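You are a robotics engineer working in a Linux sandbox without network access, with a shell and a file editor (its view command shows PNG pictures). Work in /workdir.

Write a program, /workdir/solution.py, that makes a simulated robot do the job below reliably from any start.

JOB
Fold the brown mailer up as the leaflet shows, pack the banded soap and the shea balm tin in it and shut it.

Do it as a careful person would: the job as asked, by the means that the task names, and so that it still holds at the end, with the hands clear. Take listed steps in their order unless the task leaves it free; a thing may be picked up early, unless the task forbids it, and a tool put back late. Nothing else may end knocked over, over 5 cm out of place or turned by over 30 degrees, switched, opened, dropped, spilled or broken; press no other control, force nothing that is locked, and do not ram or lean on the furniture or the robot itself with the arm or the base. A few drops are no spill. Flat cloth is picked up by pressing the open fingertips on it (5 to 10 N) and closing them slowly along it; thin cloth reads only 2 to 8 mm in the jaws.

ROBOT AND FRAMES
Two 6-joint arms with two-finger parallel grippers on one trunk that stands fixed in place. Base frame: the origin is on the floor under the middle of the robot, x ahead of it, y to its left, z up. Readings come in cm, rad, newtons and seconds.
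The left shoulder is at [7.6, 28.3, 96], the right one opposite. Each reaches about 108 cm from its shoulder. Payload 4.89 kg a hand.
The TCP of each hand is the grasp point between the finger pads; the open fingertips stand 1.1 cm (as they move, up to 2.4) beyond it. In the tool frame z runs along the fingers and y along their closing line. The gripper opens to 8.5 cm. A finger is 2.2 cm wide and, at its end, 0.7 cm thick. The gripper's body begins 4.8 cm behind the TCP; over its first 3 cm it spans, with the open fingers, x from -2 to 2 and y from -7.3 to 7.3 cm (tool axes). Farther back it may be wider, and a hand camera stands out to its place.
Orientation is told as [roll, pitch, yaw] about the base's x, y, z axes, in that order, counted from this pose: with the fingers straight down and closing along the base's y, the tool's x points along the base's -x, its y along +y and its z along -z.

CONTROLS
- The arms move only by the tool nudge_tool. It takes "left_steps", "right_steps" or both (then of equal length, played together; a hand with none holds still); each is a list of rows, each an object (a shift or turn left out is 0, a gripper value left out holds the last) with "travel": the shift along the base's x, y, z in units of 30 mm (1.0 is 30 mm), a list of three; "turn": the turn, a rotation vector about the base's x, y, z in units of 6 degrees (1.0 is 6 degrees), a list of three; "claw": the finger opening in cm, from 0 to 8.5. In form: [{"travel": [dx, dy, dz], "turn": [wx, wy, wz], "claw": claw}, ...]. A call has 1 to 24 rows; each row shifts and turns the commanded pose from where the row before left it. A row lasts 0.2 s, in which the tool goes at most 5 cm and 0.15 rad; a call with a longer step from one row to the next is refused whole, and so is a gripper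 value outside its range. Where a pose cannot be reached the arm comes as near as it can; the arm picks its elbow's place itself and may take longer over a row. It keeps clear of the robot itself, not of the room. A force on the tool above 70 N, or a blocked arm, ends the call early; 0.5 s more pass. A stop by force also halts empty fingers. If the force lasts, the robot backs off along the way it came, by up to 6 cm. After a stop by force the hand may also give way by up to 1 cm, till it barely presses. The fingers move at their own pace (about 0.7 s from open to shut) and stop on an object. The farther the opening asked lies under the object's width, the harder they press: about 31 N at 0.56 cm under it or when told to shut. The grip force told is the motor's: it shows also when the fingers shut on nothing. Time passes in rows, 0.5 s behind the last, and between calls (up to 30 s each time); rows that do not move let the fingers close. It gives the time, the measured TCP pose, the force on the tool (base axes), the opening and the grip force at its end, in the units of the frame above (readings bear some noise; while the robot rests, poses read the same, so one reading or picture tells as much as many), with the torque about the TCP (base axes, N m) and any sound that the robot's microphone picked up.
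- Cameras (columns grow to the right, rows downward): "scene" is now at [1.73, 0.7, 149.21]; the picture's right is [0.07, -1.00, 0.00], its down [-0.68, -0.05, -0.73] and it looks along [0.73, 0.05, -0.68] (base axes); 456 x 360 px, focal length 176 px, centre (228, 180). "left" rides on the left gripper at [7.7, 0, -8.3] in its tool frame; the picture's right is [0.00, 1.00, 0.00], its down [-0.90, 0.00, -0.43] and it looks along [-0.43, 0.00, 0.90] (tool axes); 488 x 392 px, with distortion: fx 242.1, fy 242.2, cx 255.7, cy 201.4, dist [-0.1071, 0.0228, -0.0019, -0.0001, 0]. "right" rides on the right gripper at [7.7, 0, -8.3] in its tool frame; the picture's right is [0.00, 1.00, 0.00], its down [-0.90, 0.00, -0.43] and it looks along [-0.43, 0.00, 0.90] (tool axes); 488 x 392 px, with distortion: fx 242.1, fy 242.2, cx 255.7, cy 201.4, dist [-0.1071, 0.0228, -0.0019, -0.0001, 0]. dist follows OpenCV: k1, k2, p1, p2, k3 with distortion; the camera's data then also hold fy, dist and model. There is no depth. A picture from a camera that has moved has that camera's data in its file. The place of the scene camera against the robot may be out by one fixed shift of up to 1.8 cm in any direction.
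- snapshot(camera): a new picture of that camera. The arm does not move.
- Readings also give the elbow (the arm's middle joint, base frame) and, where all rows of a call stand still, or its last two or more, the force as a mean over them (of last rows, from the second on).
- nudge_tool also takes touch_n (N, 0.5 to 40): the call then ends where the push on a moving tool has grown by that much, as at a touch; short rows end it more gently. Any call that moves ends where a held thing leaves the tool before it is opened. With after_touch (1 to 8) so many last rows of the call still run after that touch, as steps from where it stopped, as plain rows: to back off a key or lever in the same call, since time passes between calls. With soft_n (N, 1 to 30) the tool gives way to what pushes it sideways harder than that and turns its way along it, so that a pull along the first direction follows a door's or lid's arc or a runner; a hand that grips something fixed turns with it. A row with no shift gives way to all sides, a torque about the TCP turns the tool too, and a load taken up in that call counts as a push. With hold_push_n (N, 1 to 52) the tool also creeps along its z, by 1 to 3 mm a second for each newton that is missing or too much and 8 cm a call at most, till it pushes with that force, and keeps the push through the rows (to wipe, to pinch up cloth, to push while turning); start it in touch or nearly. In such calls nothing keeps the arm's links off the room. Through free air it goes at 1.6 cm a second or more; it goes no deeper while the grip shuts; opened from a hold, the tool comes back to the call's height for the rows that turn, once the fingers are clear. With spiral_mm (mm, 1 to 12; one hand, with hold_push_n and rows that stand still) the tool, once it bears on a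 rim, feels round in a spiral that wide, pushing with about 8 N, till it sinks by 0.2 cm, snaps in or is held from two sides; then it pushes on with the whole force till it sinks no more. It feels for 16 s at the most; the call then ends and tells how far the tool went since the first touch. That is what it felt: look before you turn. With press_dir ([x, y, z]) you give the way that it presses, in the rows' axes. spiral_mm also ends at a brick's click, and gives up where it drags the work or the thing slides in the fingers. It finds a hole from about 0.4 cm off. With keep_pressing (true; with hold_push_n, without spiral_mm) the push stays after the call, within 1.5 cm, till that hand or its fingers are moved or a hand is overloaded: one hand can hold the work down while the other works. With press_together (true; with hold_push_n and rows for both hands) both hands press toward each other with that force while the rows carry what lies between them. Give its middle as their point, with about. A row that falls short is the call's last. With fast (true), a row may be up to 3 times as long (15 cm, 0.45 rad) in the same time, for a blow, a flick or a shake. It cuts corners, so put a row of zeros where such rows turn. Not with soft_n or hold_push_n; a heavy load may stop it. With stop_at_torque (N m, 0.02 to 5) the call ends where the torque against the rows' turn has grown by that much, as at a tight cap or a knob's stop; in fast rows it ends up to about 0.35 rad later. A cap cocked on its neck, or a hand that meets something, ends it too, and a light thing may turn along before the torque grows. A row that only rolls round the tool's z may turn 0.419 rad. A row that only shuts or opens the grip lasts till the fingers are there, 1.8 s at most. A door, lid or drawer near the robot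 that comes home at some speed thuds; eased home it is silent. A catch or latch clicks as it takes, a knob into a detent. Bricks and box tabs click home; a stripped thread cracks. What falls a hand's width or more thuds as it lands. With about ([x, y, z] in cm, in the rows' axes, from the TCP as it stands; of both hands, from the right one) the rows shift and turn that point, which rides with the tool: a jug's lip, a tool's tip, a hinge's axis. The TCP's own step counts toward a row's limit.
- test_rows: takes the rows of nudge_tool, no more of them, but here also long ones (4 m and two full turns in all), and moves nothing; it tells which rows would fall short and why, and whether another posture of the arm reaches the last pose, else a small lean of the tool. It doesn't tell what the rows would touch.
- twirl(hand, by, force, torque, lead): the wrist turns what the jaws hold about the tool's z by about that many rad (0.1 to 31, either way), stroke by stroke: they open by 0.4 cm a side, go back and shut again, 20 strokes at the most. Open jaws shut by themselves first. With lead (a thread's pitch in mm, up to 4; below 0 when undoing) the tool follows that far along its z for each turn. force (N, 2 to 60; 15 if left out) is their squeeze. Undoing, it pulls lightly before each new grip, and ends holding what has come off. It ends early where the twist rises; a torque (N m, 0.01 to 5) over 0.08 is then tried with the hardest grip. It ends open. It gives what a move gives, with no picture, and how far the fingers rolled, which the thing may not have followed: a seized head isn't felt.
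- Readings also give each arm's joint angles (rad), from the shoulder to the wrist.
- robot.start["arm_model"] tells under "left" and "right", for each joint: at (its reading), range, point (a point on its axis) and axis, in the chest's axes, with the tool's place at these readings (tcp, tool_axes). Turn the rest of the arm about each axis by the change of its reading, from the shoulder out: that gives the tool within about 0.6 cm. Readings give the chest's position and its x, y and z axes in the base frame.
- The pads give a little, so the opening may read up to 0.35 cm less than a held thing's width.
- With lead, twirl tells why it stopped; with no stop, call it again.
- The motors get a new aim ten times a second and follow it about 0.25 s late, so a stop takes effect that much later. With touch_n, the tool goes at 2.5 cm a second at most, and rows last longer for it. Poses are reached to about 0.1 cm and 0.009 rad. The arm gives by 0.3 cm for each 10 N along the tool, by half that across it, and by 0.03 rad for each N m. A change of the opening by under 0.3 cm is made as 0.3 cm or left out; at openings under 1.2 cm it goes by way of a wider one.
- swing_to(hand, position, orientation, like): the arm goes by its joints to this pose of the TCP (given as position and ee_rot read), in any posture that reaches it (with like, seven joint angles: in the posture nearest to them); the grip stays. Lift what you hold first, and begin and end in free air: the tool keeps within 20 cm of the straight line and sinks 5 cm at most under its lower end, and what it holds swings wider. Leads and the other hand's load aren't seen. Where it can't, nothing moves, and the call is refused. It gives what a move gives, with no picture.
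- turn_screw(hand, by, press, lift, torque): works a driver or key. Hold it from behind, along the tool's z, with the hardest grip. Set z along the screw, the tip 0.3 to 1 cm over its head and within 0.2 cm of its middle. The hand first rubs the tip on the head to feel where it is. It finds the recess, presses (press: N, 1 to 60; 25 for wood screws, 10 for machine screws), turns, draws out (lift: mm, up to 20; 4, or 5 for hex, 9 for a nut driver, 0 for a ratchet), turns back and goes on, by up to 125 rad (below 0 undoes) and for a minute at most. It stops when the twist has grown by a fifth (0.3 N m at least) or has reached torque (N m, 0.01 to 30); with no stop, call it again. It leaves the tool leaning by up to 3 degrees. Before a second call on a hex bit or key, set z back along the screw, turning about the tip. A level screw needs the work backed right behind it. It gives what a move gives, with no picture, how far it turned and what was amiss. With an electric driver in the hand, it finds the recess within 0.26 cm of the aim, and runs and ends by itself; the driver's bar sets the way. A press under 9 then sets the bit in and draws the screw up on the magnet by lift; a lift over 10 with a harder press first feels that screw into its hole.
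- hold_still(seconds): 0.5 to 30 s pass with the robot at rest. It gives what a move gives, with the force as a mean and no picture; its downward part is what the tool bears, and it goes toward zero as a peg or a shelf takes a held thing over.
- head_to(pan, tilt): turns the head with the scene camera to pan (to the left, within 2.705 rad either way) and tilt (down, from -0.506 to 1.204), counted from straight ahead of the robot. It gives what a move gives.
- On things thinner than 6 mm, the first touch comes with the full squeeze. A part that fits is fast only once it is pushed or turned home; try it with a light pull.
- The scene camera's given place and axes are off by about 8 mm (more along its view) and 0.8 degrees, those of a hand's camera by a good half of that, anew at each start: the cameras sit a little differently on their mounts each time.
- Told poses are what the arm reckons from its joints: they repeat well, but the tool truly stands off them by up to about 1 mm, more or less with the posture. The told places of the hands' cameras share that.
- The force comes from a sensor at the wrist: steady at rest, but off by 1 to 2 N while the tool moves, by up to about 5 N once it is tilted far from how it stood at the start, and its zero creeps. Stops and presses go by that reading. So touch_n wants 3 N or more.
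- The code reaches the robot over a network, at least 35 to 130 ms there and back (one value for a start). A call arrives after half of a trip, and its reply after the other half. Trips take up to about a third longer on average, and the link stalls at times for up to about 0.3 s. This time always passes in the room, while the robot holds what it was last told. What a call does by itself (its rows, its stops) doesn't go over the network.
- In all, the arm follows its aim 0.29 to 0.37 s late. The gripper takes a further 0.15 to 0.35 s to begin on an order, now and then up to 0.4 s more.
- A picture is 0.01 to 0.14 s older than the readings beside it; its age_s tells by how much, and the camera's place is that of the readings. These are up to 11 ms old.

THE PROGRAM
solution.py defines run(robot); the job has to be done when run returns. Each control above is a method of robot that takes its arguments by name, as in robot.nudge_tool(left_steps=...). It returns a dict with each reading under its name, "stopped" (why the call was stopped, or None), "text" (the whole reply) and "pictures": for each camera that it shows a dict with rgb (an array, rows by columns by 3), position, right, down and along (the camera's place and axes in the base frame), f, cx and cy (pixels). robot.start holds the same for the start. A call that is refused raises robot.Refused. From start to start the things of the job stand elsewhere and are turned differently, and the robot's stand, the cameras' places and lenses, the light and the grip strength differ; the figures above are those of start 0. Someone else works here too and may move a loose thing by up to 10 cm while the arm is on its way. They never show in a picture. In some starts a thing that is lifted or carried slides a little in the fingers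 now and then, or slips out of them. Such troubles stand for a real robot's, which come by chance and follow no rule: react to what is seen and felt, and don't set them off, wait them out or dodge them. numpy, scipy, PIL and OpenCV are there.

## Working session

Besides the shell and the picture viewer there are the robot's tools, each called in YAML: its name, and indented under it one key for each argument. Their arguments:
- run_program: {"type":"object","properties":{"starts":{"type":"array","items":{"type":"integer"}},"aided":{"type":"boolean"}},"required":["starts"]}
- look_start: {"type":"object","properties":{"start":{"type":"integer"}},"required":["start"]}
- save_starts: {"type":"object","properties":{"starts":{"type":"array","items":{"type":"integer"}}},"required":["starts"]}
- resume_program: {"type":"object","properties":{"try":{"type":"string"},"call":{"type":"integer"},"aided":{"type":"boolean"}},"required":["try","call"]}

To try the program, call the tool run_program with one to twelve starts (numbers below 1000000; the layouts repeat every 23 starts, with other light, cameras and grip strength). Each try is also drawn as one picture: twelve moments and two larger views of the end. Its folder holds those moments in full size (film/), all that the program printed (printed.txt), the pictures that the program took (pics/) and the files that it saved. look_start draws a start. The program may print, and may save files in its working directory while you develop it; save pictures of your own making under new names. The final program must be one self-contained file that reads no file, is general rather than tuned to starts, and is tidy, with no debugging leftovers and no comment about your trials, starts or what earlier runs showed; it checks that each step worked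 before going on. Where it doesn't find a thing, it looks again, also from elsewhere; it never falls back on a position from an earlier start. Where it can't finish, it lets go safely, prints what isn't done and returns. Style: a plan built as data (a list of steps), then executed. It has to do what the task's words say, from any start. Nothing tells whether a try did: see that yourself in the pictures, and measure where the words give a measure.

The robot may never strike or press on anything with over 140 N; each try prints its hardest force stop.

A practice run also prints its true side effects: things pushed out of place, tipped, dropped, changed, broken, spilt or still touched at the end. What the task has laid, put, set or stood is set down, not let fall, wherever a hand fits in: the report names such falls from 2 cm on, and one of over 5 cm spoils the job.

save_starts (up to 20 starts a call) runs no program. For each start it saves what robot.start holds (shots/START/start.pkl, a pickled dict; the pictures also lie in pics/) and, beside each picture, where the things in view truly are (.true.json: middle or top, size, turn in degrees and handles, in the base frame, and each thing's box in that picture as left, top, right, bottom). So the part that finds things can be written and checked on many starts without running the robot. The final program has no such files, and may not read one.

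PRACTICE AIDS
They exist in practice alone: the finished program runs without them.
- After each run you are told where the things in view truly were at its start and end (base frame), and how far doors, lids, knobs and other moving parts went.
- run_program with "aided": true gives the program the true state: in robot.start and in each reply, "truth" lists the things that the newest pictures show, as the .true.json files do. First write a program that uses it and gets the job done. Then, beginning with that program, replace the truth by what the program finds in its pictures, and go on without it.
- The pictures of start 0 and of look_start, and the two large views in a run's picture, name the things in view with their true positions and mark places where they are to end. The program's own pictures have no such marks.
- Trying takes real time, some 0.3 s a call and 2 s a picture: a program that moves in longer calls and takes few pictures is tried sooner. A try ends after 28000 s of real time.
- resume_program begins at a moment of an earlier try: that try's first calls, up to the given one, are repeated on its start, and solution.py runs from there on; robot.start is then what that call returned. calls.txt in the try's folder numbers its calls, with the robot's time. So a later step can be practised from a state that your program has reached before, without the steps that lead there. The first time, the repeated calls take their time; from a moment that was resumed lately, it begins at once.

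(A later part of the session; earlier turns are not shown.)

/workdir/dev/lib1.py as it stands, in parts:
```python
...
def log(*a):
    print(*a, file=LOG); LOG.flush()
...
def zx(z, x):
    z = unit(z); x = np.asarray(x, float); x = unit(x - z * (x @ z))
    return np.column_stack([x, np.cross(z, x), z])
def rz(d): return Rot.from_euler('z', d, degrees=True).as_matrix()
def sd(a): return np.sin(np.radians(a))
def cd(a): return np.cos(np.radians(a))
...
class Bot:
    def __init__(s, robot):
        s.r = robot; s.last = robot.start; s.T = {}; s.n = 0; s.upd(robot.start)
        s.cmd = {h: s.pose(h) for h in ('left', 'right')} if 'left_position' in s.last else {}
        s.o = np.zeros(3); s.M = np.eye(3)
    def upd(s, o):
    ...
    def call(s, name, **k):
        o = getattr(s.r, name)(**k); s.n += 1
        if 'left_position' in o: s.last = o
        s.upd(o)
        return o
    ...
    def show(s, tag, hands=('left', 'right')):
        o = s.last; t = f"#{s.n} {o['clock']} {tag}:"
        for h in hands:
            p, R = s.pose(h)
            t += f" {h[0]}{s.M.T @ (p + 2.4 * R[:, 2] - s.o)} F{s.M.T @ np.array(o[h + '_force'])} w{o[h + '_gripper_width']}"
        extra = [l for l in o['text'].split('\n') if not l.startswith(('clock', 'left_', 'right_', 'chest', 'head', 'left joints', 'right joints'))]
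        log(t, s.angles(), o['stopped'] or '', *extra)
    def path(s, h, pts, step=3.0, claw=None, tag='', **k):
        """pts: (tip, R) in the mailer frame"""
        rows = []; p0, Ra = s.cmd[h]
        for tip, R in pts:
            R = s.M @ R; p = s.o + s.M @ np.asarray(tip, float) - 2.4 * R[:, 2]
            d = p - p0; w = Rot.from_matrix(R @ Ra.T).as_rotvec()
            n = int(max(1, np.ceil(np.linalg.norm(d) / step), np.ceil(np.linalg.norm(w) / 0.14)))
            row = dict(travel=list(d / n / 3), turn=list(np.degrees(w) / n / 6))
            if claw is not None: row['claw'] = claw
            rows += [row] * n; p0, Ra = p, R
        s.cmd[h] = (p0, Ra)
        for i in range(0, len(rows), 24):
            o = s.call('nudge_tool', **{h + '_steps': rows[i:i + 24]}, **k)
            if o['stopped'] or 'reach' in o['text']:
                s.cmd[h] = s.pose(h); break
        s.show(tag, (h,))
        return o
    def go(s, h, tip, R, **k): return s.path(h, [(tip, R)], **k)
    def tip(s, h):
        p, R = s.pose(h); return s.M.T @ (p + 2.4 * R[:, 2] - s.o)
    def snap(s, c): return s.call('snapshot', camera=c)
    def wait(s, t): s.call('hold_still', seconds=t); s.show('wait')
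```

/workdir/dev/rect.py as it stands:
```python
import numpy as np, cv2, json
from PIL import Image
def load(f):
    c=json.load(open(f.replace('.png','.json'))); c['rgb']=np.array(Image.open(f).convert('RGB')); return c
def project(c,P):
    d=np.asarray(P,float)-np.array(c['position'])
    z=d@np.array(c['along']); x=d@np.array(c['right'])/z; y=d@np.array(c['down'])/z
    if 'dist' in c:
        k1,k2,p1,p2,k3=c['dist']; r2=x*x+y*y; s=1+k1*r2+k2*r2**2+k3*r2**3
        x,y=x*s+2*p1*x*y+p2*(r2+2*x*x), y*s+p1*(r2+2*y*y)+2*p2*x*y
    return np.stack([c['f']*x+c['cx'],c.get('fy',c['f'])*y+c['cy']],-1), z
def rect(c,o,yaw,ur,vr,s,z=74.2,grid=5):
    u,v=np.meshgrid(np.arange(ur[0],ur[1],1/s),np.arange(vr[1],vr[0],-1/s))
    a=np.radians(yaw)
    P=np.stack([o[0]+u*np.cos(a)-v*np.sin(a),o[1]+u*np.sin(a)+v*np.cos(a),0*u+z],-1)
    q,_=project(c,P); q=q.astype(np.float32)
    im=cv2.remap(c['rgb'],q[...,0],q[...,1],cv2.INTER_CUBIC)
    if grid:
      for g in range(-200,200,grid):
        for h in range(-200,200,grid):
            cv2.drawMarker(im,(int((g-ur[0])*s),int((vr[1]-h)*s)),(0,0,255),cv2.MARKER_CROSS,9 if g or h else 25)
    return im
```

```bash
cd /workdir && sed -i "s/log(t, s.angles(), o\['stopped'\] or '', \*extra)/log(t, s.angles(), *[e[:110] for e in extra])/" dev/lib1.py && cat dev/lib1.py > solution.py; cat >> solution.py <<'EOF'
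def run(robot):
    t0 = time.time()
    b = Bot(robot)
    b.o = np.array([57.03, -3.42, 74.0]); b.M = rz(-92.5)
    RL = zx([sd(35), 0, -cd(35)], [-1, 0, 0])
    b.path('left', [([-3, 1, 10], RL), ([-3, 1, 1.3], RL)], claw=0)
    b.call('nudge_tool', left_steps=[{}] * 4, hold_push_n=15, keep_pressing=True); b.show('press')
    RR = zx([0, 0, -1], [1, 0, 0])
    U = 3
    b.path('right', [([U, -12.5, 10], RR), ([U, -12.5, 0.4], RR)], claw=0)
    b.go('right', [U, -12.5, -0.5], RR, touch_n=3, step=0.1, tag='touch')
    z = b.tip('right')[2] + 0.03
    b.go('right', [U, -12.0, z], RR, tag='lift')
    b.go('right', [U, -11, z], RR, touch_n=3, step=0.1, tag='edge')
    b.wait(0.5)
    b.snap('right')
    v = b.tip('right')[1]
    r = 5.75
    for a in (0, 5, 10, 20, 30, 40):
        b.go('right', [U, v + r - r * cd(a) + 0.08, z + r * sd(a) * 0.9], RR, step=0.3, tag=f'arc{a}')
    b.go('right', [U, -13, 3], RR, tag='release')
    b.wait(3)
    if b.T['brown mailer front wall']['now'] < 1: return
    for a in (60, 90, 120):
        b.path('right', [([U, -13, 0.1], RR), ([U, -11, 0.1], RR), ([U, -9.5, 2.0], RR), ([U, -5.15 - 0.85 - 4 * cd(min(a, 90)), 3.5], RR), ([U, -5.15 - 0.85 - (5.75 if a < 90 else 4) * cd(a), 3.5], RR)], step=1, tag=f'push{a}')
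        b.wait(0.5)
        b.go('right', [U, -13, 3.5], RR, tag='release')
        b.wait(3)
    b.wait(20)
    b.snap('right'); b.snap('left')
    log(time.time() - t0)
EOF
```

```text
(no output)
```

run_program:
  starts: [21]
  aided: true

```text
start 21: the program ran to its end; ended at 29 s after 16 calls; force stops 0; side effects: soap mailer is still touched; picture: runs/006_start21/film.png
truly, at the start (base frame, cm): brown mailer middle [57.0, -3.4, 74.2], turned -93.0 degrees; banded soap middle [69.3, -40.2, 75.0], turned 84.0 degrees; brown mailer inside top [57.4, -3.4, 74.3], turned -93.0 degrees; shea balm tin middle [63.4, -27.9, 74.9], turned 72.0 degrees; brown mailer left outer wall middle [57.5, 8.3, 74.2], turned to -0.0 degrees (shut 90.0, open 0.0); brown mailer left wall top middle [57.7, 11.5, 74.2], turned to -0.0 degrees (shut 90.0, open 0.0); brown mailer left front ear middle [49.6, 7.7, 74.2], turned to -0.0 degrees (shut 90.0, open 0.0); brown mailer right inner wall middle [56.2, -21.5, 74.2], turned to -0.0 degrees (shut 90.0, open 0.0); brown mailer left back ear middle [65.4, 7.0, 74.2], turned to -0.0 degrees (shut 90.0, open 0.0); brown mailer left inner wall middle [57.8, 14.7, 74.2], turned to -0.0 degrees (shut 90.0, open 0.0); brown mailer front wall middle [49.0, -3.1, 74.2], turned to -0.0 degrees (shut 90.0, open 0.0); brown mailer back wall middle [65.1, -3.8, 74.2], turned to -0.0 degrees (shut 90.0, open 0.0); brown mailer right wall top middle [56.3, -18.4, 74.2], turned to -0.0 degrees (shut 90.0, open 0.0); brown mailer left lid wing middle [73.4, 5.7, 74.2], turned to -0.0 degrees (shut 90.0, open 0.0); brown mailer right outer wall middle [56.5, -15.2, 74.2], turned to -0.0 degrees (shut 90.0,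 open 0.0); brown mailer lid middle [72.9, -4.1, 74.2], turned to 0.0 degrees (shut 90.0, open 0.0)
truly, at the end (base frame, cm): brown mailer middle [57.1, -3.7, 74.1], turned -92.0 degrees; banded soap middle [69.3, -40.2, 75.0], turned 84.0 degrees; brown mailer inside top [57.5, -3.8, 74.3], turned -92.0 degrees; shea balm tin middle [63.4, -27.9, 74.9], turned 72.0 degrees; brown mailer front wall middle [49.1, -3.4, 74.1], turned to 0.0 degrees (shut 90.0, open 0.0); brown mailer left outer wall middle [57.6, 8.0, 74.2], turned to 0.0 degrees (shut 90.0, open 0.0); brown mailer back wall middle [65.2, -4.1, 74.2], turned to 0.0 degrees (shut 90.0, open 0.0); brown mailer left back ear middle [65.5, 6.6, 74.2], turned to 0.0 degrees (shut 90.0, open 0.0); brown mailer right front ear middle [48.7, -14.1, 74.2], turned to 0.0 degrees (shut 90.0, open 0.0); brown mailer left wall top middle [57.7, 11.2, 74.2], turned to -0.0 degrees (shut 90.0, open 0.0); brown mailer left front ear middle [49.7, 7.3, 74.2], turned to 0.0 degrees (shut 90.0, open 0.0); brown mailer left inner wall middle [57.9, 14.4, 74.2], turned to -0.0 degrees (shut 90.0, open 0.0); brown mailer lid middle [73.0, -4.4, 74.2], turned to -0.0 degrees (shut 90.0, open 0.0); brown mailer right outer wall middle [56.6, -15.5, 74.2], turned to 0.0 degrees (shut 90.0, open 0.0); brown mailer left lid wing middle [73.5, 5.4, 74.2], turned to 0.0 degrees (shut 90.0, open 0.0); brown mailer right back ear middle [64.5, -14.8, 74.2], turned to 0.0 degrees (shut 90.0, open 0.0)
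truly, parts that move: brown mailer left outer wall turns from 90 (shut) to 0 (open) degrees: -0 at the start, -0 to -0 on the way, 0 at the end; brown mailer left wall top turns from 90 (shut) to 0 (open) degrees: -0 at the start, -0 to -0 on the way, -0 at the end; brown mailer left front ear turns from 90 (shut) to 0 (open) degrees: -0 at the start, -0 to -0 on the way, 0 at the end; brown mailer right inner wall turns from 90 (shut) to 0 (open) degrees: -0 at the start, -0 to -0 on the way, -0 at the end; brown mailer left back ear turns from 90 (shut) to 0 (open) degrees: -0 at the start, -0 to -0 on the way, 0 at the end; brown mailer left inner wall turns from 90 (shut) to 0 (open) degrees: -0 at the start, -0 to -0 on the way, -0 at the end; brown mailer front wall turns from 90 (shut) to 0 (open) degrees: -0 at the start, -0 to 0.1 on the way, 0 at the end; brown mailer back wall turns from 90 (shut) to 0 (open) degrees: -0 at the start, -0 to 0.1 on the way, 0 at the end
```

```bash
cd /workdir; cat $(ls -d runs/* | tail -1)/log.txt
```

```text
#1 3.9 : l[-3.06  1.05  1.35] F[0.26 0.81 0.2 ] w0.0 [57.0, -3.4, 74.2] -93.0 0 
#2 5.5 press: l[-2.5   1.18  0.89] F[-5.71  0.05 13.2 ] w0.0 r[39.84 -4.83 22.94] F[0.09 0.3  0.1 ] w8.52 [57.1, -3.7, 74.1] -92.0 0 
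#3 9.8 : r[  3.02 -12.49   0.46] F[ 0.11 -0.2  -0.4 ] w0.0 [57.1, -3.7, 74.1] -92.0 0 
#4 12.0 touch: r[  3.05 -12.5   -0.01] F[ 0.   0.  -0.3] w0.0 [57.1, -3.7, 74.1] -92.0 0  stopped in row 8 (right hand): the force on the tool changed by as much as was asked; the commanded pose now l
#5 12.9 lift: r[  3.03 -11.99   0.  ] F[ 0.09  0.2  -0.1 ] w0.0 [57.1, -3.7, 74.1] -92.0 0 
#6 15.1 edge: r[  2.98 -11.5    0.01] F[ 0.44 -0.88 -0.5 ] w0.0 [57.1, -3.7, 74.1] -92.0 0  stopped in row 8 (right hand): the force on the tool changed by as much as was asked; the commanded pose now l
#7 16.2 wait: l[-2.46  1.19  0.88] F[-4.45  1.01 15.6 ] w0.0 r[  2.97 -11.5    0.03] F[ 0.33 -0.69 -0.6 ] w0.0 [57.1, -3.7, 74.1] -92.0 0 
#9 17.3 arc0: r[  2.97 -11.4    0.11] F[-0.46 -1.02  1.7 ] w0.0 [57.1, -3.7, 74.1] -92.0 0 
#10 18.4 arc5: r[  3.01 -11.31   0.46] F[ 0.09  0.3  -0.3 ] w0.0 [57.1, -3.7, 74.1] -92.0 0 
#11 19.6 arc10: r[  3.03 -11.31   0.87] F[ 0.   0.  -0.4] w0.0 [57.1, -3.7, 74.1] -92.0 0 
#12 21.1 arc20: r[  3.   -11.04   1.81] F[-0.3   0.09 -0.3 ] w0.0 [57.1, -3.7, 74.1] -92.0 0 
#13 22.7 arc30: r[  2.99 -10.63   2.53] F[ 0.1  0.  -0.3] w0.0 [57.1, -3.7, 74.1] -92.0 0 
#14 24.2 arc40: r[  3.   -10.02   3.34] F[ 0.22 -0.49 -0.6 ] w0.0 [57.1, -3.7, 74.1] -92.0 0 
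#15 25.1 release: r[  3.03 -12.95   2.98] F[-0.12  0.5   0.2 ] w0.0 [57.1, -3.7, 74.1] -92.0 0 
#16 28.7 wait: l[-2.45  1.16  0.84] F[-3.64  0.84 15.5 ] w0.0 r[  3.03 -12.94   2.98] F[-0.23  0.59  0.2 ] w0.0 [57.1, -3.7, 74.1] -92.0 0 
```

```bash
cd /workdir && sed -i "s/e\[:110\] for e in extra/e[:34] if 'as much as was' in e else e[:160] for e in extra/" dev/lib1.py && cat dev/lib1.py > solution.py; cat >> solution.py <<'EOF'
def run(robot):
    t0 = time.time()
    b = Bot(robot)
    b.o = np.array([57.03, -3.42, 74.0]); b.M = rz(-92.5)
    RL = zx([sd(35), 0, -cd(35)], [-1, 0, 0])
    b.path('left', [([-1, 2, 10], RL), ([-1, 2, 1.3], RL)], claw=0)
    b.call('nudge_tool', left_steps=[{}] * 4, hold_push_n=30, keep_pressing=True, press_dir=[0, 0, -1]); b.show('press')
    U = 0
    ang = lambda: b.T['brown mailer front wall']['now']
    ok = False
    for tilt, push in ((0, 0.3), (10, 0.15), (10, 0.3), (20, 0.3)):
        RR = zx([0, sd(tilt), -cd(tilt)], [1, 0, 0])
        b.path('right', [([U, -12.5, 4], RR), ([U, -12.5, 0.7], RR)], claw=0)
        b.go('right', [U, -12.5, -0.5], RR, touch_n=3, step=0.1, tag=f'touch {tilt} {push}')
        z = b.tip('right')[2] + 0.0
        b.go('right', [U, -11, z], RR, touch_n=3, step=0.1, tag='edge')
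        if not tilt: b.snap('right')
        v = b.tip('right')[1]
        r = 5.75
        for a in (0, 2, 5, 10, 20, 30):
            b.go('right', [U, v + r - r * cd(a) + push, z + r * sd(a) * 0.9], RR, step=0.3, tag=f'arc{a}')
            if a >= 10 and ang() < 1: break
        ok = ang() > 10
        if ok: break
    if not ok:
        b.go('right', [U, -24, 6], RR)
        b.call('nudge_tool', left_steps=[{'travel': list(b.M @ [0, -0.5 / 3, 0])}] * 14, hold_push_n=10, keep_pressing=True, press_dir=[0, 0, -1]); b.show('drag')
        b.call('nudge_tool', left_steps=[{}] * 4, hold_push_n=30, keep_pressing=True, press_dir=[0, 0, -1]); b.show('press')
        b.o[:2] = b.T['brown mailer']['centre'][:2]
        RR = zx([0, sd(45), -cd(45)], [1, 0, 0])
        b.path('right', [([U, -14, 4], RR), ([U, -13, -1.5], RR)])
        b.path('right', [([U, -10.6, -1.3], RR), ([U, -9.6, 2], RR)], step=0.5, tag='scoop')
    b.go('right', [U, -13, 2], RR, tag='release')
    b.wait(3)
    RR = zx([0, sd(20), -cd(20)], [1, 0, 0])
    if ang() < 4: return
    for a in (60, 90, 120):
        b.path('right', [([U, -13, 0.35], RR), ([U, -11, 0.35], RR), ([U, -9.5, 2.0], RR), ([U, -5.15 - 0.85 - 4 * cd(min(a, 90)), 3.5], RR), ([U, -5.15 - 0.85 - 4 * cd(a), 3.5], RR)], step=1, tag=f'push{a}')
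        b.wait(0.5)
        b.go('right', [U, -13, 3.5], RR, tag='release')
        b.wait(3)
    b.wait(10)
    b.snap('right'); b.snap('left')
    log(time.time() - t0)
EOF
```

```text
(no output)
```

run_program:
  starts: [21]
  aided: true

```text
start 21: the program ran to its end; ended at 104 s after 53 calls; force stops 0; side effects: soap mailer is still touched; picture: runs/007_start21/film.png
truly, at the start (base frame, cm): brown mailer middle [57.0, -3.4, 74.2], turned -93.0 degrees; banded soap middle [69.3, -40.2, 75.0], turned 84.0 degrees; brown mailer inside top [57.4, -3.4, 74.3], turned -93.0 degrees; shea balm tin middle [63.4, -27.9, 74.9], turned 72.0 degrees; brown mailer left outer wall middle [57.5, 8.3, 74.2], turned to -0.0 degrees (shut 90.0, open 0.0); brown mailer left wall top middle [57.7, 11.5, 74.2], turned to -0.0 degrees (shut 90.0, open 0.0); brown mailer left front ear middle [49.6, 7.7, 74.2], turned to -0.0 degrees (shut 90.0, open 0.0); brown mailer right inner wall middle [56.2, -21.5, 74.2], turned to -0.0 degrees (shut 90.0, open 0.0); brown mailer left back ear middle [65.4, 7.0, 74.2], turned to -0.0 degrees (shut 90.0, open 0.0); brown mailer left inner wall middle [57.8, 14.7, 74.2], turned to -0.0 degrees (shut 90.0, open 0.0); brown mailer front wall middle [49.0, -3.1, 74.2], turned to -0.0 degrees (shut 90.0, open 0.0); brown mailer back wall middle [65.1, -3.8, 74.2], turned to -0.0 degrees (shut 90.0, open 0.0); brown mailer right wall top middle [56.3, -18.4, 74.2], turned to -0.0 degrees (shut 90.0, open 0.0); brown mailer left lid wing middle [73.4, 5.7, 74.2], turned to -0.0 degrees (shut 90.0, open 0.0); brown mailer right outer wall middle [56.5, -15.2, 74.2], turned to -0.0 degrees (shut 90.0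, open 0.0); brown mailer lid middle [72.9, -4.1, 74.2], turned to 0.0 degrees (shut 90.0, open 0.0)
truly, at the end (base frame, cm): brown mailer middle [53.9, -3.3, 74.1], turned -83.0 degrees; banded soap middle [69.3, -40.2, 75.0], turned 84.0 degrees; brown mailer inside top [54.3, -3.2, 74.3], turned -83.0 degrees; shea balm tin middle [63.4, -27.9, 74.9], turned 72.0 degrees; brown mailer front wall middle [47.0, -4.1, 76.3], turned to 49.2 degrees (shut 90.0, open 0.0); brown mailer left outer wall middle [52.5, 8.4, 74.2], turned to 0.5 degrees (shut 90.0, open 0.0); brown mailer back wall middle [62.0, -2.3, 74.1], turned to 0.0 degrees (shut 90.0, open 0.0); brown mailer left front ear middle [45.7, 6.5, 76.2], turned to 0.0 degrees (shut 90.0, open 0.0); brown mailer left back ear middle [60.5, 8.4, 74.2], turned to 0.1 degrees (shut 90.0, open 0.0); brown mailer left wall top middle [52.1, 11.6, 74.2], turned to -0.0 degrees (shut 90.0, open 0.0); brown mailer right outer wall middle [55.4, -14.9, 74.2], turned to 0.4 degrees (shut 90.0, open 0.0); brown mailer right front ear middle [48.4, -14.8, 76.2], turned to 0.0 degrees (shut 90.0, open 0.0); brown mailer left inner wall middle [51.7, 14.7, 74.2], turned to -0.0 degrees (shut 90.0, open 0.0); brown mailer right back ear middle [63.1, -12.9, 74.2], turned to 0.0 degrees (shut 90.0, open 0.0); brown mailer lid middle [69.8, -1.3, 74.2], turned to -0.0 degrees (shut 90.0, open 0.0); brown mailer right wall top middle [55.8, -18.1, 74.2], turned to -0.0 degrees (shut 90.0, open 0.0)
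truly, parts that move: brown mailer left outer wall turns from 90 (shut) to 0 (open) degrees: -0 at the start, -0 to 0.7 on the way, 0.5 at the end; brown mailer left wall top turns from 90 (shut) to 0 (open) degrees: -0 at the start, -0 to -0 on the way, -0 at the end; brown mailer left front ear turns from 90 (shut) to 0 (open) degrees: -0 at the start, -0 to -0 on the way, 0 at the end; brown mailer right inner wall turns from 90 (shut) to 0 (open) degrees: -0 at the start, -0 to -0 on the way, -0 at the end; brown mailer left back ear turns from 90 (shut) to 0 (open) degrees: -0 at the start, -0 to 0.1 on the way, 0.1 at the end; brown mailer left inner wall turns from 90 (shut) to 0 (open) degrees: -0 at the start, -0 to -0 on the way, -0 at the end; brown mailer front wall turns from 90 (shut) to 0 (open) degrees: -0 at the start, -0 to 92.2 on the way, 49.2 at the end; brown mailer back wall turns from 90 (shut) to 0 (open) degrees: -0 at the start, -0 to 0.1 on the way, 0 at the end
```

```bash
cd /workdir; cat $(ls -d runs/* | tail -1)/log.txt
```

```text
#1 4.0 : l[-1.06  2.02  1.31] F[ 0.46  0.92 -0.1 ] w0.0 [57.0, -3.4, 74.2] -93.0 0 
#2 5.5 press: l[-1.04  2.06  0.88] F[-1.13 -6.26 28.2 ] w0.0 r[39.86 -4.88 22.93] F[-0.22  0.49 -0.4 ] w8.52 [57.0, -3.4, 74.1] -93.0 0 
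#3 9.7 : r[ -0.07 -12.58   0.71] F[0.09 0.3  0.1 ] w0.0 [57.0, -3.4, 74.1] -93.0 0 
#4 12.5 touch 0 0.3: r[  0.01 -12.66  -0.04] F[-0.02  0.5  -0.1 ] w0.0 [57.0, -3.5, 74.1] -93.0 0  stopped in row 11 (right hand): th
#5 13.6 edge: r[ -0.06 -12.65  -0.02] F[ 0.3   0.11 -0.1 ] w0.0 [57.0, -3.5, 74.1] -93.0 0  stopped in row 3 (right hand): the
#7 14.8 arc0: r[ -0.01 -12.32  -0.04] F[-0.46 -0.82  1.3 ] w0.0 [57.0, -3.5, 74.1] -93.0 0 
#8 15.8 arc2: r[  0.05 -12.28   0.12] F[ 0.2   0.01 -0.3 ] w0.0 [57.0, -3.5, 74.1] -93.0 0 
#9 16.9 arc5: r[  0.05 -12.31   0.35] F[ 0.49  0.22 -0.5 ] w0.0 [57.0, -3.5, 74.1] -93.0 0 
#10 18.0 arc10: r[ -0.02 -12.18   0.82] F[-0.1 -0.  -0.7] w0.0 [57.1, -3.5, 74.1] -93.0 0 
#11 19.6 : r[  0.05 -12.41   0.67] F[-0.19 -0.21  0.2 ] w0.0 [57.1, -3.5, 74.1] -93.0 0 
#12 22.2 touch 10 0.15: r[  0.08 -12.53   0.04] F[-0.19 -0.21  0.3 ] w0.0 [57.1, -3.5, 74.1] -93.0 0  stopped in row 10 (right hand): th
#13 23.3 edge: r[  0.08 -12.53   0.06] F[ 0.01 -0.2   0.2 ] w0.0 [57.1, -3.5, 74.1] -93.0 0  stopped in row 2 (right hand): the
#14 25.1 arc0: r[ -0.04 -12.34   0.05] F[ 1.43 -0.74  2.6 ] w0.0 [57.1, -3.5, 74.1] -93.0 0 
#15 26.1 arc2: r[ -0.03 -12.29   0.16] F[ 0.42 -0.38  0.  ] w0.0 [57.1, -3.5, 74.1] -93.0 0 
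#16 27.0 arc5: r[ -0.02 -12.33   0.37] F[ 0.42 -0.48 -0.1 ] w0.0 [57.1, -3.5, 74.1] -93.0 0 
#17 28.2 arc10: r[  0.03 -12.23   0.84] F[ 0.1  0.1 -0.1] w0.0 [57.1, -3.5, 74.1] -93.0 0 
#18 29.7 : r[ -0.02 -12.42   0.59] F[-0.3  -0.01  0.2 ] w0.0 [57.1, -3.5, 74.1] -93.0 0 
#19 32.1 touch 10 0.3: r[ -0.02 -12.45   0.04] F[ 0.01 -0.2   0.6 ] w0.0 [57.1, -3.5, 74.1] -93.0 0  stopped in row 9 (right hand): the
#20 33.3 edge: r[ -0.06 -12.43   0.05] F[-0.19 -0.31  0.1 ] w0.0 [57.1, -3.5, 74.1] -93.0 0  stopped in row 3 (right hand): the
#21 34.4 arc0: r[  0.05 -12.11   0.03] F[-0.16 -1.01  1.6 ] w0.0 [57.1, -3.5, 74.1] -93.0 0 
#22 35.4 arc2: r[  0.08 -12.04   0.16] F[-0.28 -0.51 -0.3 ] w0.0 [57.1, -3.5, 74.1] -93.0 0 
#23 36.5 arc5: r[  0.05 -12.03   0.44] F[-0.1 -0.1 -0.3] w0.0 [57.1, -3.5, 74.1] -93.0 0 
#24 37.6 arc10: r[  0.04 -11.99   0.91] F[ 0.02 -0.4   0.  ] w0.0 [57.1, -3.5, 74.1] -93.0 0 
#25 39.1 : r[  0.06 -12.48   0.62] F[ 0.33 -0.79  0.6 ] w0.0 [57.1, -3.5, 74.1] -93.0 0 
#26 41.8 touch 20 0.3: r[  0.06 -12.43   0.1 ] F[ 0.02 -0.5   0.3 ] w0.0 [57.1, -3.5, 74.1] -93.0 0  stopped in row 10 (right hand): th
#27 43.1 edge: r[  0.02 -12.41   0.15] F[ 0.03 -0.6   0.1 ] w0.0 [57.1, -3.5, 74.1] -93.0 0  stopped in row 4 (right hand): the
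#28 44.2 arc0: r[  0.01 -12.12   0.1 ] F[-0.  -2.2  2.2] w0.0 [57.1, -3.5, 74.1] -93.0 0 
#29 45.2 arc2: r[  0.04 -12.06   0.21] F[ 0.04 -0.9   0.4 ] w0.0 [57.1, -3.5, 74.1] -93.0 0 
#30 46.1 arc5: r[  0.07 -12.02   0.45] F[ 0.23 -0.59  0.1 ] w0.0 [57.1, -3.5, 74.1] -93.0 0 
#31 47.3 arc10: r[ -0.   -11.98   0.86] F[ 0.13 -0.79  0.3 ] w0.0 [57.1, -3.5, 74.1] -93.0 0 
#32 49.2 : r[  0.08 -23.99   5.96] F[-0.4  -0.12  0.  ] w0.0 [57.1, -3.5, 74.1] -93.0 0 
#33 52.7 drag: l[-1.06 -4.73  0.9 ] F[-1.02  5.06  8.  ] w0.0 r[  0.05 -23.89   5.93] F[-0.39 -0.22 -0.2 ] w0.0 [52.7, -3.7, 74.1] -92.0 0 
#34 54.2 press: l[-1.06 -4.73  0.87] F[-2.21  0.2  30.9 ] w0.0 r[  0.05 -23.93   5.94] F[-0.29 -0.31  0.1 ] w0.0 [52.7, -3.8, 74.1] -92.0 0 
#35 56.2 : r[ -0.02 -12.94  -1.6 ] F[-0.26 -0.91  0.5 ] w0.0 [52.7, -3.8, 74.1] -92.0 0 
#36 59.3 scoop: r[ 0.05 -9.59  1.77] F[ 1.13 -2.85 -4.3 ] w0.0 [52.7, -3.8, 74.1] -92.0 0 F=31.7
#37 60.5 release: r[  0.03 -12.93   1.91] F[-0.26 -0.81  0.4 ] w0.0 [52.7, -3.8, 74.1] -92.0 0 F=10.8
#38 64.1 wait: l[-1.63 -0.42  0.87] F[-1.92  0.42 30.7 ] w0.0 r[  0.01 -12.93   1.91] F[-0.26 -0.91  0.6 ] w0.0 [52.7, -3.8, 74.1] -92.0 0 F=10.8
#39 67.6 push60: r[ 0.16 -8.14  3.55] F[ 4.32 -9.42  5.2 ] w0.0 [53.0, -3.7, 74.1] -91.0 0 F=57.2 lo=0.7
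#40 68.7 wait: l[-1.7  -0.22  0.87] F[-3.02  5.07 29.5 ] w0.0 r[ 0.16 -8.14  3.55] F[ 4.   -9.13  4.9 ] w0.0 [53.0, -3.7, 74.1] -91.0 0 F=57.3 lo=0.7
#41 69.9 release: r[ -0.01 -12.86   3.38] F[-0.4  -0.12 -0.2 ] w0.0 [53.0, -3.7, 74.1] -91.0 0 F=27.3 lo=0.7
#42 73.5 wait: l[-1.69 -0.23  0.87] F[-2.7   4.49 29.7 ] w0.0 r[ -0.02 -12.89   3.4 ] F[-0.3  -0.01  0.1 ] w0.0 [52.9, -3.7, 74.1] -91.0 0 F=27.3 lo=0.7
#43 77.2 push90: r[ 0.04 -6.21  3.22] F[-1.65 -8.08 -3.  ] w0.0 [52.9, -3.7, 74.1] -91.0 0 F=86.1 lo=0.7
#44 78.3 wait: l[-1.69 -0.23  0.87] F[-1.96  5.82 30.1 ] w0.0 r[ 0.05 -6.2   3.22] F[-1.55 -8.08 -3.  ] w0.0 [52.9, -3.7, 74.1] -91.0 0 F=86.2 lo=0.7
#45 79.7 release: r[  0.09 -12.89   3.42] F[ 0.02 -0.5   0.4 ] w0.0 [52.9, -3.7, 74.1] -91.0 0 F=44.3 lo=0.7
#46 83.2 wait: l[-1.68 -0.23  0.87] F[-1.99  4.32 29.8 ] w0.0 r[  0.08 -12.92   3.44] F[ 0.01 -0.3   0.2 ] w0.0 [52.9, -3.8, 74.1] -91.0 0 F=44.3 lo=0.7
#47 87.2 push120: r[ 0.19 -4.64  3.26] F[  4.28 -22.33  -2.4 ] w0.0 [54.1, -3.2, 74.1] -83.0 0 F=92.2 lo=0.5
#48 88.3 wait: l[-1.8   0.21  0.87] F[-2.73 23.6  29.7 ] w0.0 r[ 0.2  -4.61  3.26] F[  4.28 -22.43  -1.6 ] w0.0 [54.1, -3.2, 74.1] -83.0 0 F=92.2 lo=0.5
#49 89.6 release: r[  0.1  -12.93   3.46] F[-0.17 -0.61  0.4 ] w0.0 [54.0, -3.2, 74.1] -83.0 0 F=49.2 lo=0.5
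#50 93.2 wait: l[-1.73  0.03  0.88] F[-4.4  11.42 30.4 ] w0.0 r[  0.09 -12.93   3.46] F[ 0.02 -0.5   0.5 ] w0.0 [54.0, -3.2, 74.1] -83.0 0 F=49.2 lo=0.5
#51 103.8 wait: l[-1.71 -0.03  0.86] F[-3.72  9.55 30.8 ] w0.0 r[  0.09 -12.93   3.47] F[ 0.13 -0.6   0.6 ] w0.0 [53.9, -3.3, 74.1] -83.0 0 F=49.2 lo=0.5
153.94612193107605
```

```bash
cd /workdir && cat > dev/pics.py <<'EOF'
import sys, glob
from PIL import Image, ImageDraw
# usage: pics.py [run prefix] [slice] [cols] [scale]
a=sys.argv[1:]+[None]*4
d=sorted(glob.glob('runs/'+(a[0] if a[0] and a[0]!='-' else '')+'*'))[-1]
fs=[f for f in sorted(glob.glob(d+'/pics/*.png')) if '/000_' not in f]
if a[1] and a[1]!='-':
    fs=eval('fs['+a[1]+']') if ':' in a[1] else [fs[int(i)] for i in a[1].split(',')]
cols=min(int(a[2] or 4),len(fs)); s=float(a[3] or 1)
w,h=int(488*s),int(392*s)
W=Image.new('RGB',(w*cols,h*((len(fs)+cols-1)//cols)))
for j,f in enumerate(fs):
    im=Image.open(f).convert('RGB')
    if 'scene' not in f: im=im.rotate(180)
    im=im.resize((w,h),Image.LANCZOS); ImageDraw.Draw(im).text((4,h-14),f.split('/')[-1],fill=(255,255,0))
    W.paste(im,(w*(j%cols),h*(j//cols)))
W.save('v/a.png'); print(d,len(fs))
EOF
python3 dev/pics.py
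```

```text
runs/007_start21 3
```

View /workdir/v/a.png

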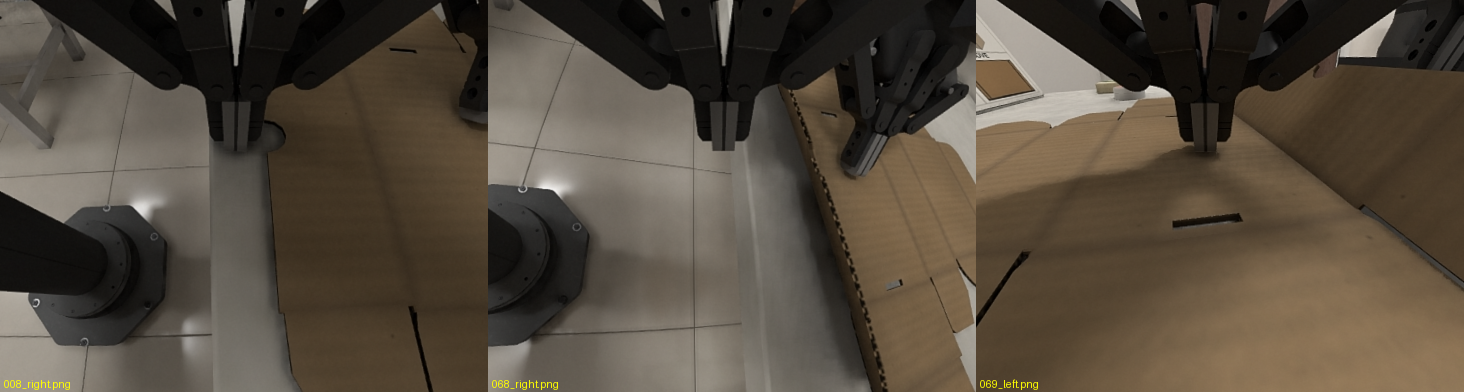

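```bash
cd /workdir
python3 - <<'EOF'
s=open('/workdir/dev/lib1.py').read()
s=s.replace("""            o = s.call('nudge_tool', **{h + '_steps': rows[i:i + 24]}, **k)
""","""            kk = {h + '_steps': rows[i:i + 24]}
            if s.holder and s.holder != h and 'hold_push_n' not in k: kk[s.holder + '_steps'] = [{}] * len(rows[i:i + 24])
            o = s.call('nudge_tool', **kk, **k)
""").replace("s.o = np.zeros(3);","s.holder = None; s.o = np.zeros(3);").replace("s.show(tag, (h,))","s.show(tag, (h,) if not s.holder or s.holder == h else (h, s.holder))")
open('/workdir/dev/lib1.py','w').write(s)
EOF
cat dev/lib1.py > solution.py; cat >> solution.py <<'EOF'
def refit(b):
    T = b.T; a = np.array(T['brown mailer right inner wall']['pivot']) - T['brown mailer left inner wall']['pivot']
    b.o[:2] = T['brown mailer']['centre'][:2]; b.M = rz(T['brown mailer']['yaw'])
def run(robot):
    t0 = time.time()
    b = Bot(robot)
    b.o = np.array([57.03, -3.42, 74.0]); b.M = rz(-92.5)
    RL = zx([0, 0, -1], [0, 1, 0])
    b.path('left', [([0, 4, 15], rz(90) @ RL), ([0, 4, 10], RL), ([0, 4, 0], RL)], claw=8.5)
    b.go('left', [0, 4, -2], RL, touch_n=4, step=0.15, tag='touch')
    z = b.tip('left')[2]
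    b.go('left', [0, 4, z - 0.3], RL, tag='press')
    b.go('left', [4, 4, z - 0.3], RL, step=0.5, tag='drag')
    b.go('left', [4, 4, z - 0.3], rz(-15) @ RL, step=0.5, tag='turn')
    b.go('left', [7, 4, z - 0.3], rz(-15) @ RL, step=0.5, tag='drag')
    b.go('left', [7, 4, z - 1.2], rz(-15) @ RL, step=0.5, tag='hold')
    refit(b); b.holder = 'left'
    U = -3
    ang = lambda: b.T['brown mailer front wall']['now']
    RR = zx([0, sd(5), -cd(5)], [1, 0, 0])
    b.path('right', [([U + 10, -16, 10], RR), ([U, -12.5, 4], RR), ([U, -12.5, 0.5], RR)], claw=0)
    b.go('right', [U, -12.5, -0.5], RR, touch_n=3, step=0.1, tag=f'touch')
    z = b.tip('right')[2] + 0.07
    b.go('right', [U, -12.5, z + 0.2], RR); b.go('right', [U, -12.3, z], RR)
    b.go('right', [U, -11, z], RR, touch_n=4, step=0.1, tag='edge')
    v = b.tip('right')[1]
    r = 5.75; push = 0.2
    for a in (0, 2, 5, 10, 20, 30, 45):
        b.go('right', [U, v + r - r * cd(a) + push, z + r * sd(a)], zx([0, sd(5 + a * 0.7), -cd(5 + a * 0.7)], [1, 0, 0]), step=0.3, tag=f'arc{a}')
        if a >= 10 and ang() < 1: return
    RR = zx([0, sd(45), -cd(45)], [0, -1, 0])
    RR = zx([0, sd(45), -cd(45)], [1, 0, 0])
    def at(a, r=4.0): return ([U, -5.15 - r * cd(a) - 0.8 * sd(a), 0.15 + r * sd(a) - 0.8 * cd(a)], RR)
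    for a in (100, 120, 140, 160, 175):
        b.path('right', [at(x) for x in np.linspace(45, a, 10)], tag=f'push{a}')
        b.path('right', [at(x) for x in np.linspace(a, 45, 8)], tag=f'back')
    b.snap('right'); b.snap('left')
    b.go('right', [U, -16, 6], RR)
    b.go('left', b.tip('left') + [0, 0, 15], b.M.T @ b.cmd['left'][1])
    log(time.time() - t0)
EOF
```

```text
(no output)
```

run_program:
  starts: [21]
  aided: true

```text
start 21: the program ran to its end; ended at 52 s after 20 calls; force stops 0; side effects: soap mailer is still touched; soap mailer back is still touched; picture: runs/008_start21/film.png
truly, at the start (base frame, cm): brown mailer middle [57.0, -3.4, 74.2], turned -93.0 degrees; banded soap middle [69.3, -40.2, 75.0], turned 84.0 degrees; brown mailer inside top [57.4, -3.4, 74.3], turned -93.0 degrees; shea balm tin middle [63.4, -27.9, 74.9], turned 72.0 degrees; brown mailer left outer wall middle [57.5, 8.3, 74.2], turned to -0.0 degrees (shut 90.0, open 0.0); brown mailer left wall top middle [57.7, 11.5, 74.2], turned to -0.0 degrees (shut 90.0, open 0.0); brown mailer left front ear middle [49.6, 7.7, 74.2], turned to -0.0 degrees (shut 90.0, open 0.0); brown mailer right inner wall middle [56.2, -21.5, 74.2], turned to -0.0 degrees (shut 90.0, open 0.0); brown mailer left back ear middle [65.4, 7.0, 74.2], turned to -0.0 degrees (shut 90.0, open 0.0); brown mailer left inner wall middle [57.8, 14.7, 74.2], turned to -0.0 degrees (shut 90.0, open 0.0); brown mailer front wall middle [49.0, -3.1, 74.2], turned to -0.0 degrees (shut 90.0, open 0.0); brown mailer back wall middle [65.1, -3.8, 74.2], turned to -0.0 degrees (shut 90.0, open 0.0); brown mailer right wall top middle [56.3, -18.4, 74.2], turned to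 -0.0 degrees (shut 90.0, open 0.0); brown mailer left lid wing middle [73.4, 5.7, 74.2], turned to -0.0 degrees (shut 90.0, open 0.0); brown mailer right outer wall middle [56.5, -15.2, 74.2], turned to -0.0 degrees (shut 90.0, open 0.0); brown mailer lid middle [72.9, -4.1, 74.2], turned to 0.0 degrees (shut 90.0, open 0.0)
truly, at the end (base frame, cm): brown mailer middle [57.4, -7.0, 74.1], turned -93.0 degrees; banded soap middle [69.3, -40.2, 75.0], turned 84.0 degrees; brown mailer inside top [57.8, -7.1, 74.3], turned -93.0 degrees; shea balm tin middle [63.4, -27.9, 74.9], turned 72.0 degrees; brown mailer back wall middle [65.5, -7.4, 74.1], turned to 0.0 degrees (shut 90.0, open 0.0); brown mailer right back ear middle [64.8, -18.1, 74.2], turned to 0.1 degrees (shut 90.0, open 0.0); brown mailer right outer wall middle [56.9, -18.8, 74.2], turned to 0.0 degrees (shut 90.0, open 0.0); brown mailer front wall middle [49.4, -6.7, 74.2], turned to 0.1 degrees (shut 90.0, open 0.0); brown mailer right wall top middle [56.7, -22.0, 74.2], turned to 0.0 degrees (shut 90.0, open 0.0); brown mailer lid middle [73.3, -7.8, 74.2], turned to -0.0 degrees (shut 90.0, open 0.0); brown mailer right front ear middle [49.0, -17.4, 74.2], turned to 0.0 degrees (shut 90.0, open 0.0); brown mailer right lid wing middle [72.9, -17.6, 74.2], turned to 0.0 degrees (shut 90.0, open 0.0); brown mailer left back ear middle [65.8, 3.3, 74.2], turned to 0.0 degrees (shut 90.0, open 0.0); brown mailer left front ear middle [50.0, 4.0, 74.2], turned to -0.0 degrees (shut 90.0, open 0.0); brown mailer right inner wall middle [56.6, -25.2, 74.2], turned to 0.0 degrees (shut 90.0, open 0.0); brown mailer left outer wall middle [57.9, 4.7, 74.2], turned to 0.1 degrees (shut 90.0, open 0.0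)
truly, parts that move: brown mailer left outer wall turns from 90 (shut) to 0 (open) degrees: -0 at the start, -0 to 0.1 on the way, 0.1 at the end; brown mailer left wall top turns from 90 (shut) to 0 (open) degrees: -0 at the start, -0 to -0 on the way, -0 at the end; brown mailer left front ear turns from 90 (shut) to 0 (open) degrees: -0 at the start, -0 to -0 on the way, -0 at the end; brown mailer right inner wall turns from 90 (shut) to 0 (open) degrees: -0 at the start, -0 to -0 on the way, 0 at the end; brown mailer left back ear turns from 90 (shut) to 0 (open) degrees: -0 at the start, -0 to -0 on the way, 0 at the end; brown mailer left inner wall turns from 90 (shut) to 0 (open) degrees: -0 at the start, -0 to -0 on the way, -0 at the end; brown mailer front wall turns from 90 (shut) to 0 (open) degrees: -0 at the start, -0 to 0.1 on the way, 0.1 at the end; brown mailer back wall turns from 90 (shut) to 0 (open) degrees: -0 at the start, -0 to -0 on the way, 0 at the end
```

```bash
cd /workdir; cat $(ls -d runs/* | tail -1)/log.txt
```

```text
#2 7.1 : l[ 0.07  3.99 -0.01] F[-0.12  0.5   0.2 ] w8.52 [57.0, -3.4, 74.2] -93.0 0 
#3 9.8 touch: l[ 0.1   3.96 -1.01] F[-0.7  -0.03  1.4 ] w8.52 [57.0, -3.4, 74.2] -93.0 0  stopped in row 10 (left hand): the
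#4 10.7 press: l[ 0.1   3.96 -1.03] F[ 1.36 -1.44  6.2 ] w8.56 [57.0, -3.4, 74.1] -93.0 0 
#5 13.1 drag: l[ 3.84  4.01 -1.04] F[-3.26 -1.04  7.8 ] w8.56 [57.1, -5.5, 74.1] -92.0 0 
#6 14.2 turn: l[ 4.02  4.07 -1.06] F[0.46 0.82 7.5 ] w8.6 [57.2, -5.5, 74.1] -93.0 0 
#7 16.1 drag: l[ 6.78  4.04 -1.07] F[-4.21  0.12  8.7 ] w8.6 [57.3, -6.9, 74.1] -93.0 0 
#8 17.3 hold: l[ 6.8   4.05 -1.11] F[-6.88 -5.3  25.1 ] w8.64 [57.3, -6.9, 74.1] -93.0 0 
#9 21.2 : r[ -0.55 -13.44   5.47] F[-0.08 -0.3   0.3 ] w0.0 l[ 3.32  3.67 -1.11] F[-5.86 -4.71 25.  ] w8.64 [57.3, -7.0, 74.1] -93.0 0  right hand out of reach, approached as far as the arm can: row 16 (row 16: the arm would meet the other arm; short by 0.6 cm and 0.0 rad)
#12 36.7 touch: r[ -0.63 -13.4    5.22] F[-0.01  0.1   0.1 ] w0.0 l[ 3.38  3.71 -1.08] F[-5.23 -3.48 24.6 ] w8.64 [57.4, -7.0, 74.1] -93.0 0 
#13 37.6 : r[ -0.63 -13.4    5.22] F[ 0.01 -0.2   0.2 ] w0.0 l[ 3.38  3.71 -1.08] F[-5.13 -3.47 24.6 ] w8.64 [57.4, -7.0, 74.1] -93.0 0  right hand out of reach, approached as far as the arm can: row 1 (row 1: the arm would meet the other arm; short by 3.0 cm and 0.0 rad)
#14 38.6 : r[ -0.63 -13.4    5.22] F[-0.01  0.1   0.1 ] w0.0 l[ 3.39  3.72 -1.08] F[-4.73 -3.35 24.6 ] w8.64 [57.4, -7.0, 74.1] -93.0 0  right hand out of reach, approached as far as the arm can: row 1 (row 1: the arm would meet the other arm; short by 2.6 cm and 0.0 rad)
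#16 46.9 edge: r[ -0.63 -13.4    5.21] F[-0.01  0.2   0.4 ] w0.0 l[ 3.4   3.73 -1.08] F[-4.06 -2.82 24.4 ] w8.64 [57.4, -7.0, 74.1] -93.0 0 
#17 49.2 arc0: r[ -0.62 -15.54   5.25] F[-0.41  0.18  0.1 ] w0.0 l[ 3.42  3.75 -1.11] F[-3.96 -2.81 24.4 ] w8.64 [57.4, -7.0, 74.1] -93.0 0 
#18 50.1 arc2: r[ -0.61 -15.53   5.38] F[ 0.   0.  -0.3] w0.0 l[ 3.42  3.75 -1.11] F[-3.96 -2.81 24.2 ] w8.64 [57.4, -7.0, 74.1] -93.0 0 
#19 51.1 arc5: r[ -0.57 -15.54   5.74] F[ 0.01 -0.1  -0.5 ] w0.0 l[ 3.42  3.75 -1.11] F[-3.67 -2.6  24.  ] w8.64 [57.4, -7.0, 74.1] -93.0 0 
#20 52.2 arc10: r[ -0.62 -15.44   6.18] F[ 0.23 -0.49  0.3 ] w0.0 l[ 3.42  3.76 -1.11] F[-4.05 -2.92 24.4 ] w8.64 [57.4, -7.0, 74.1] -93.0 0 
```

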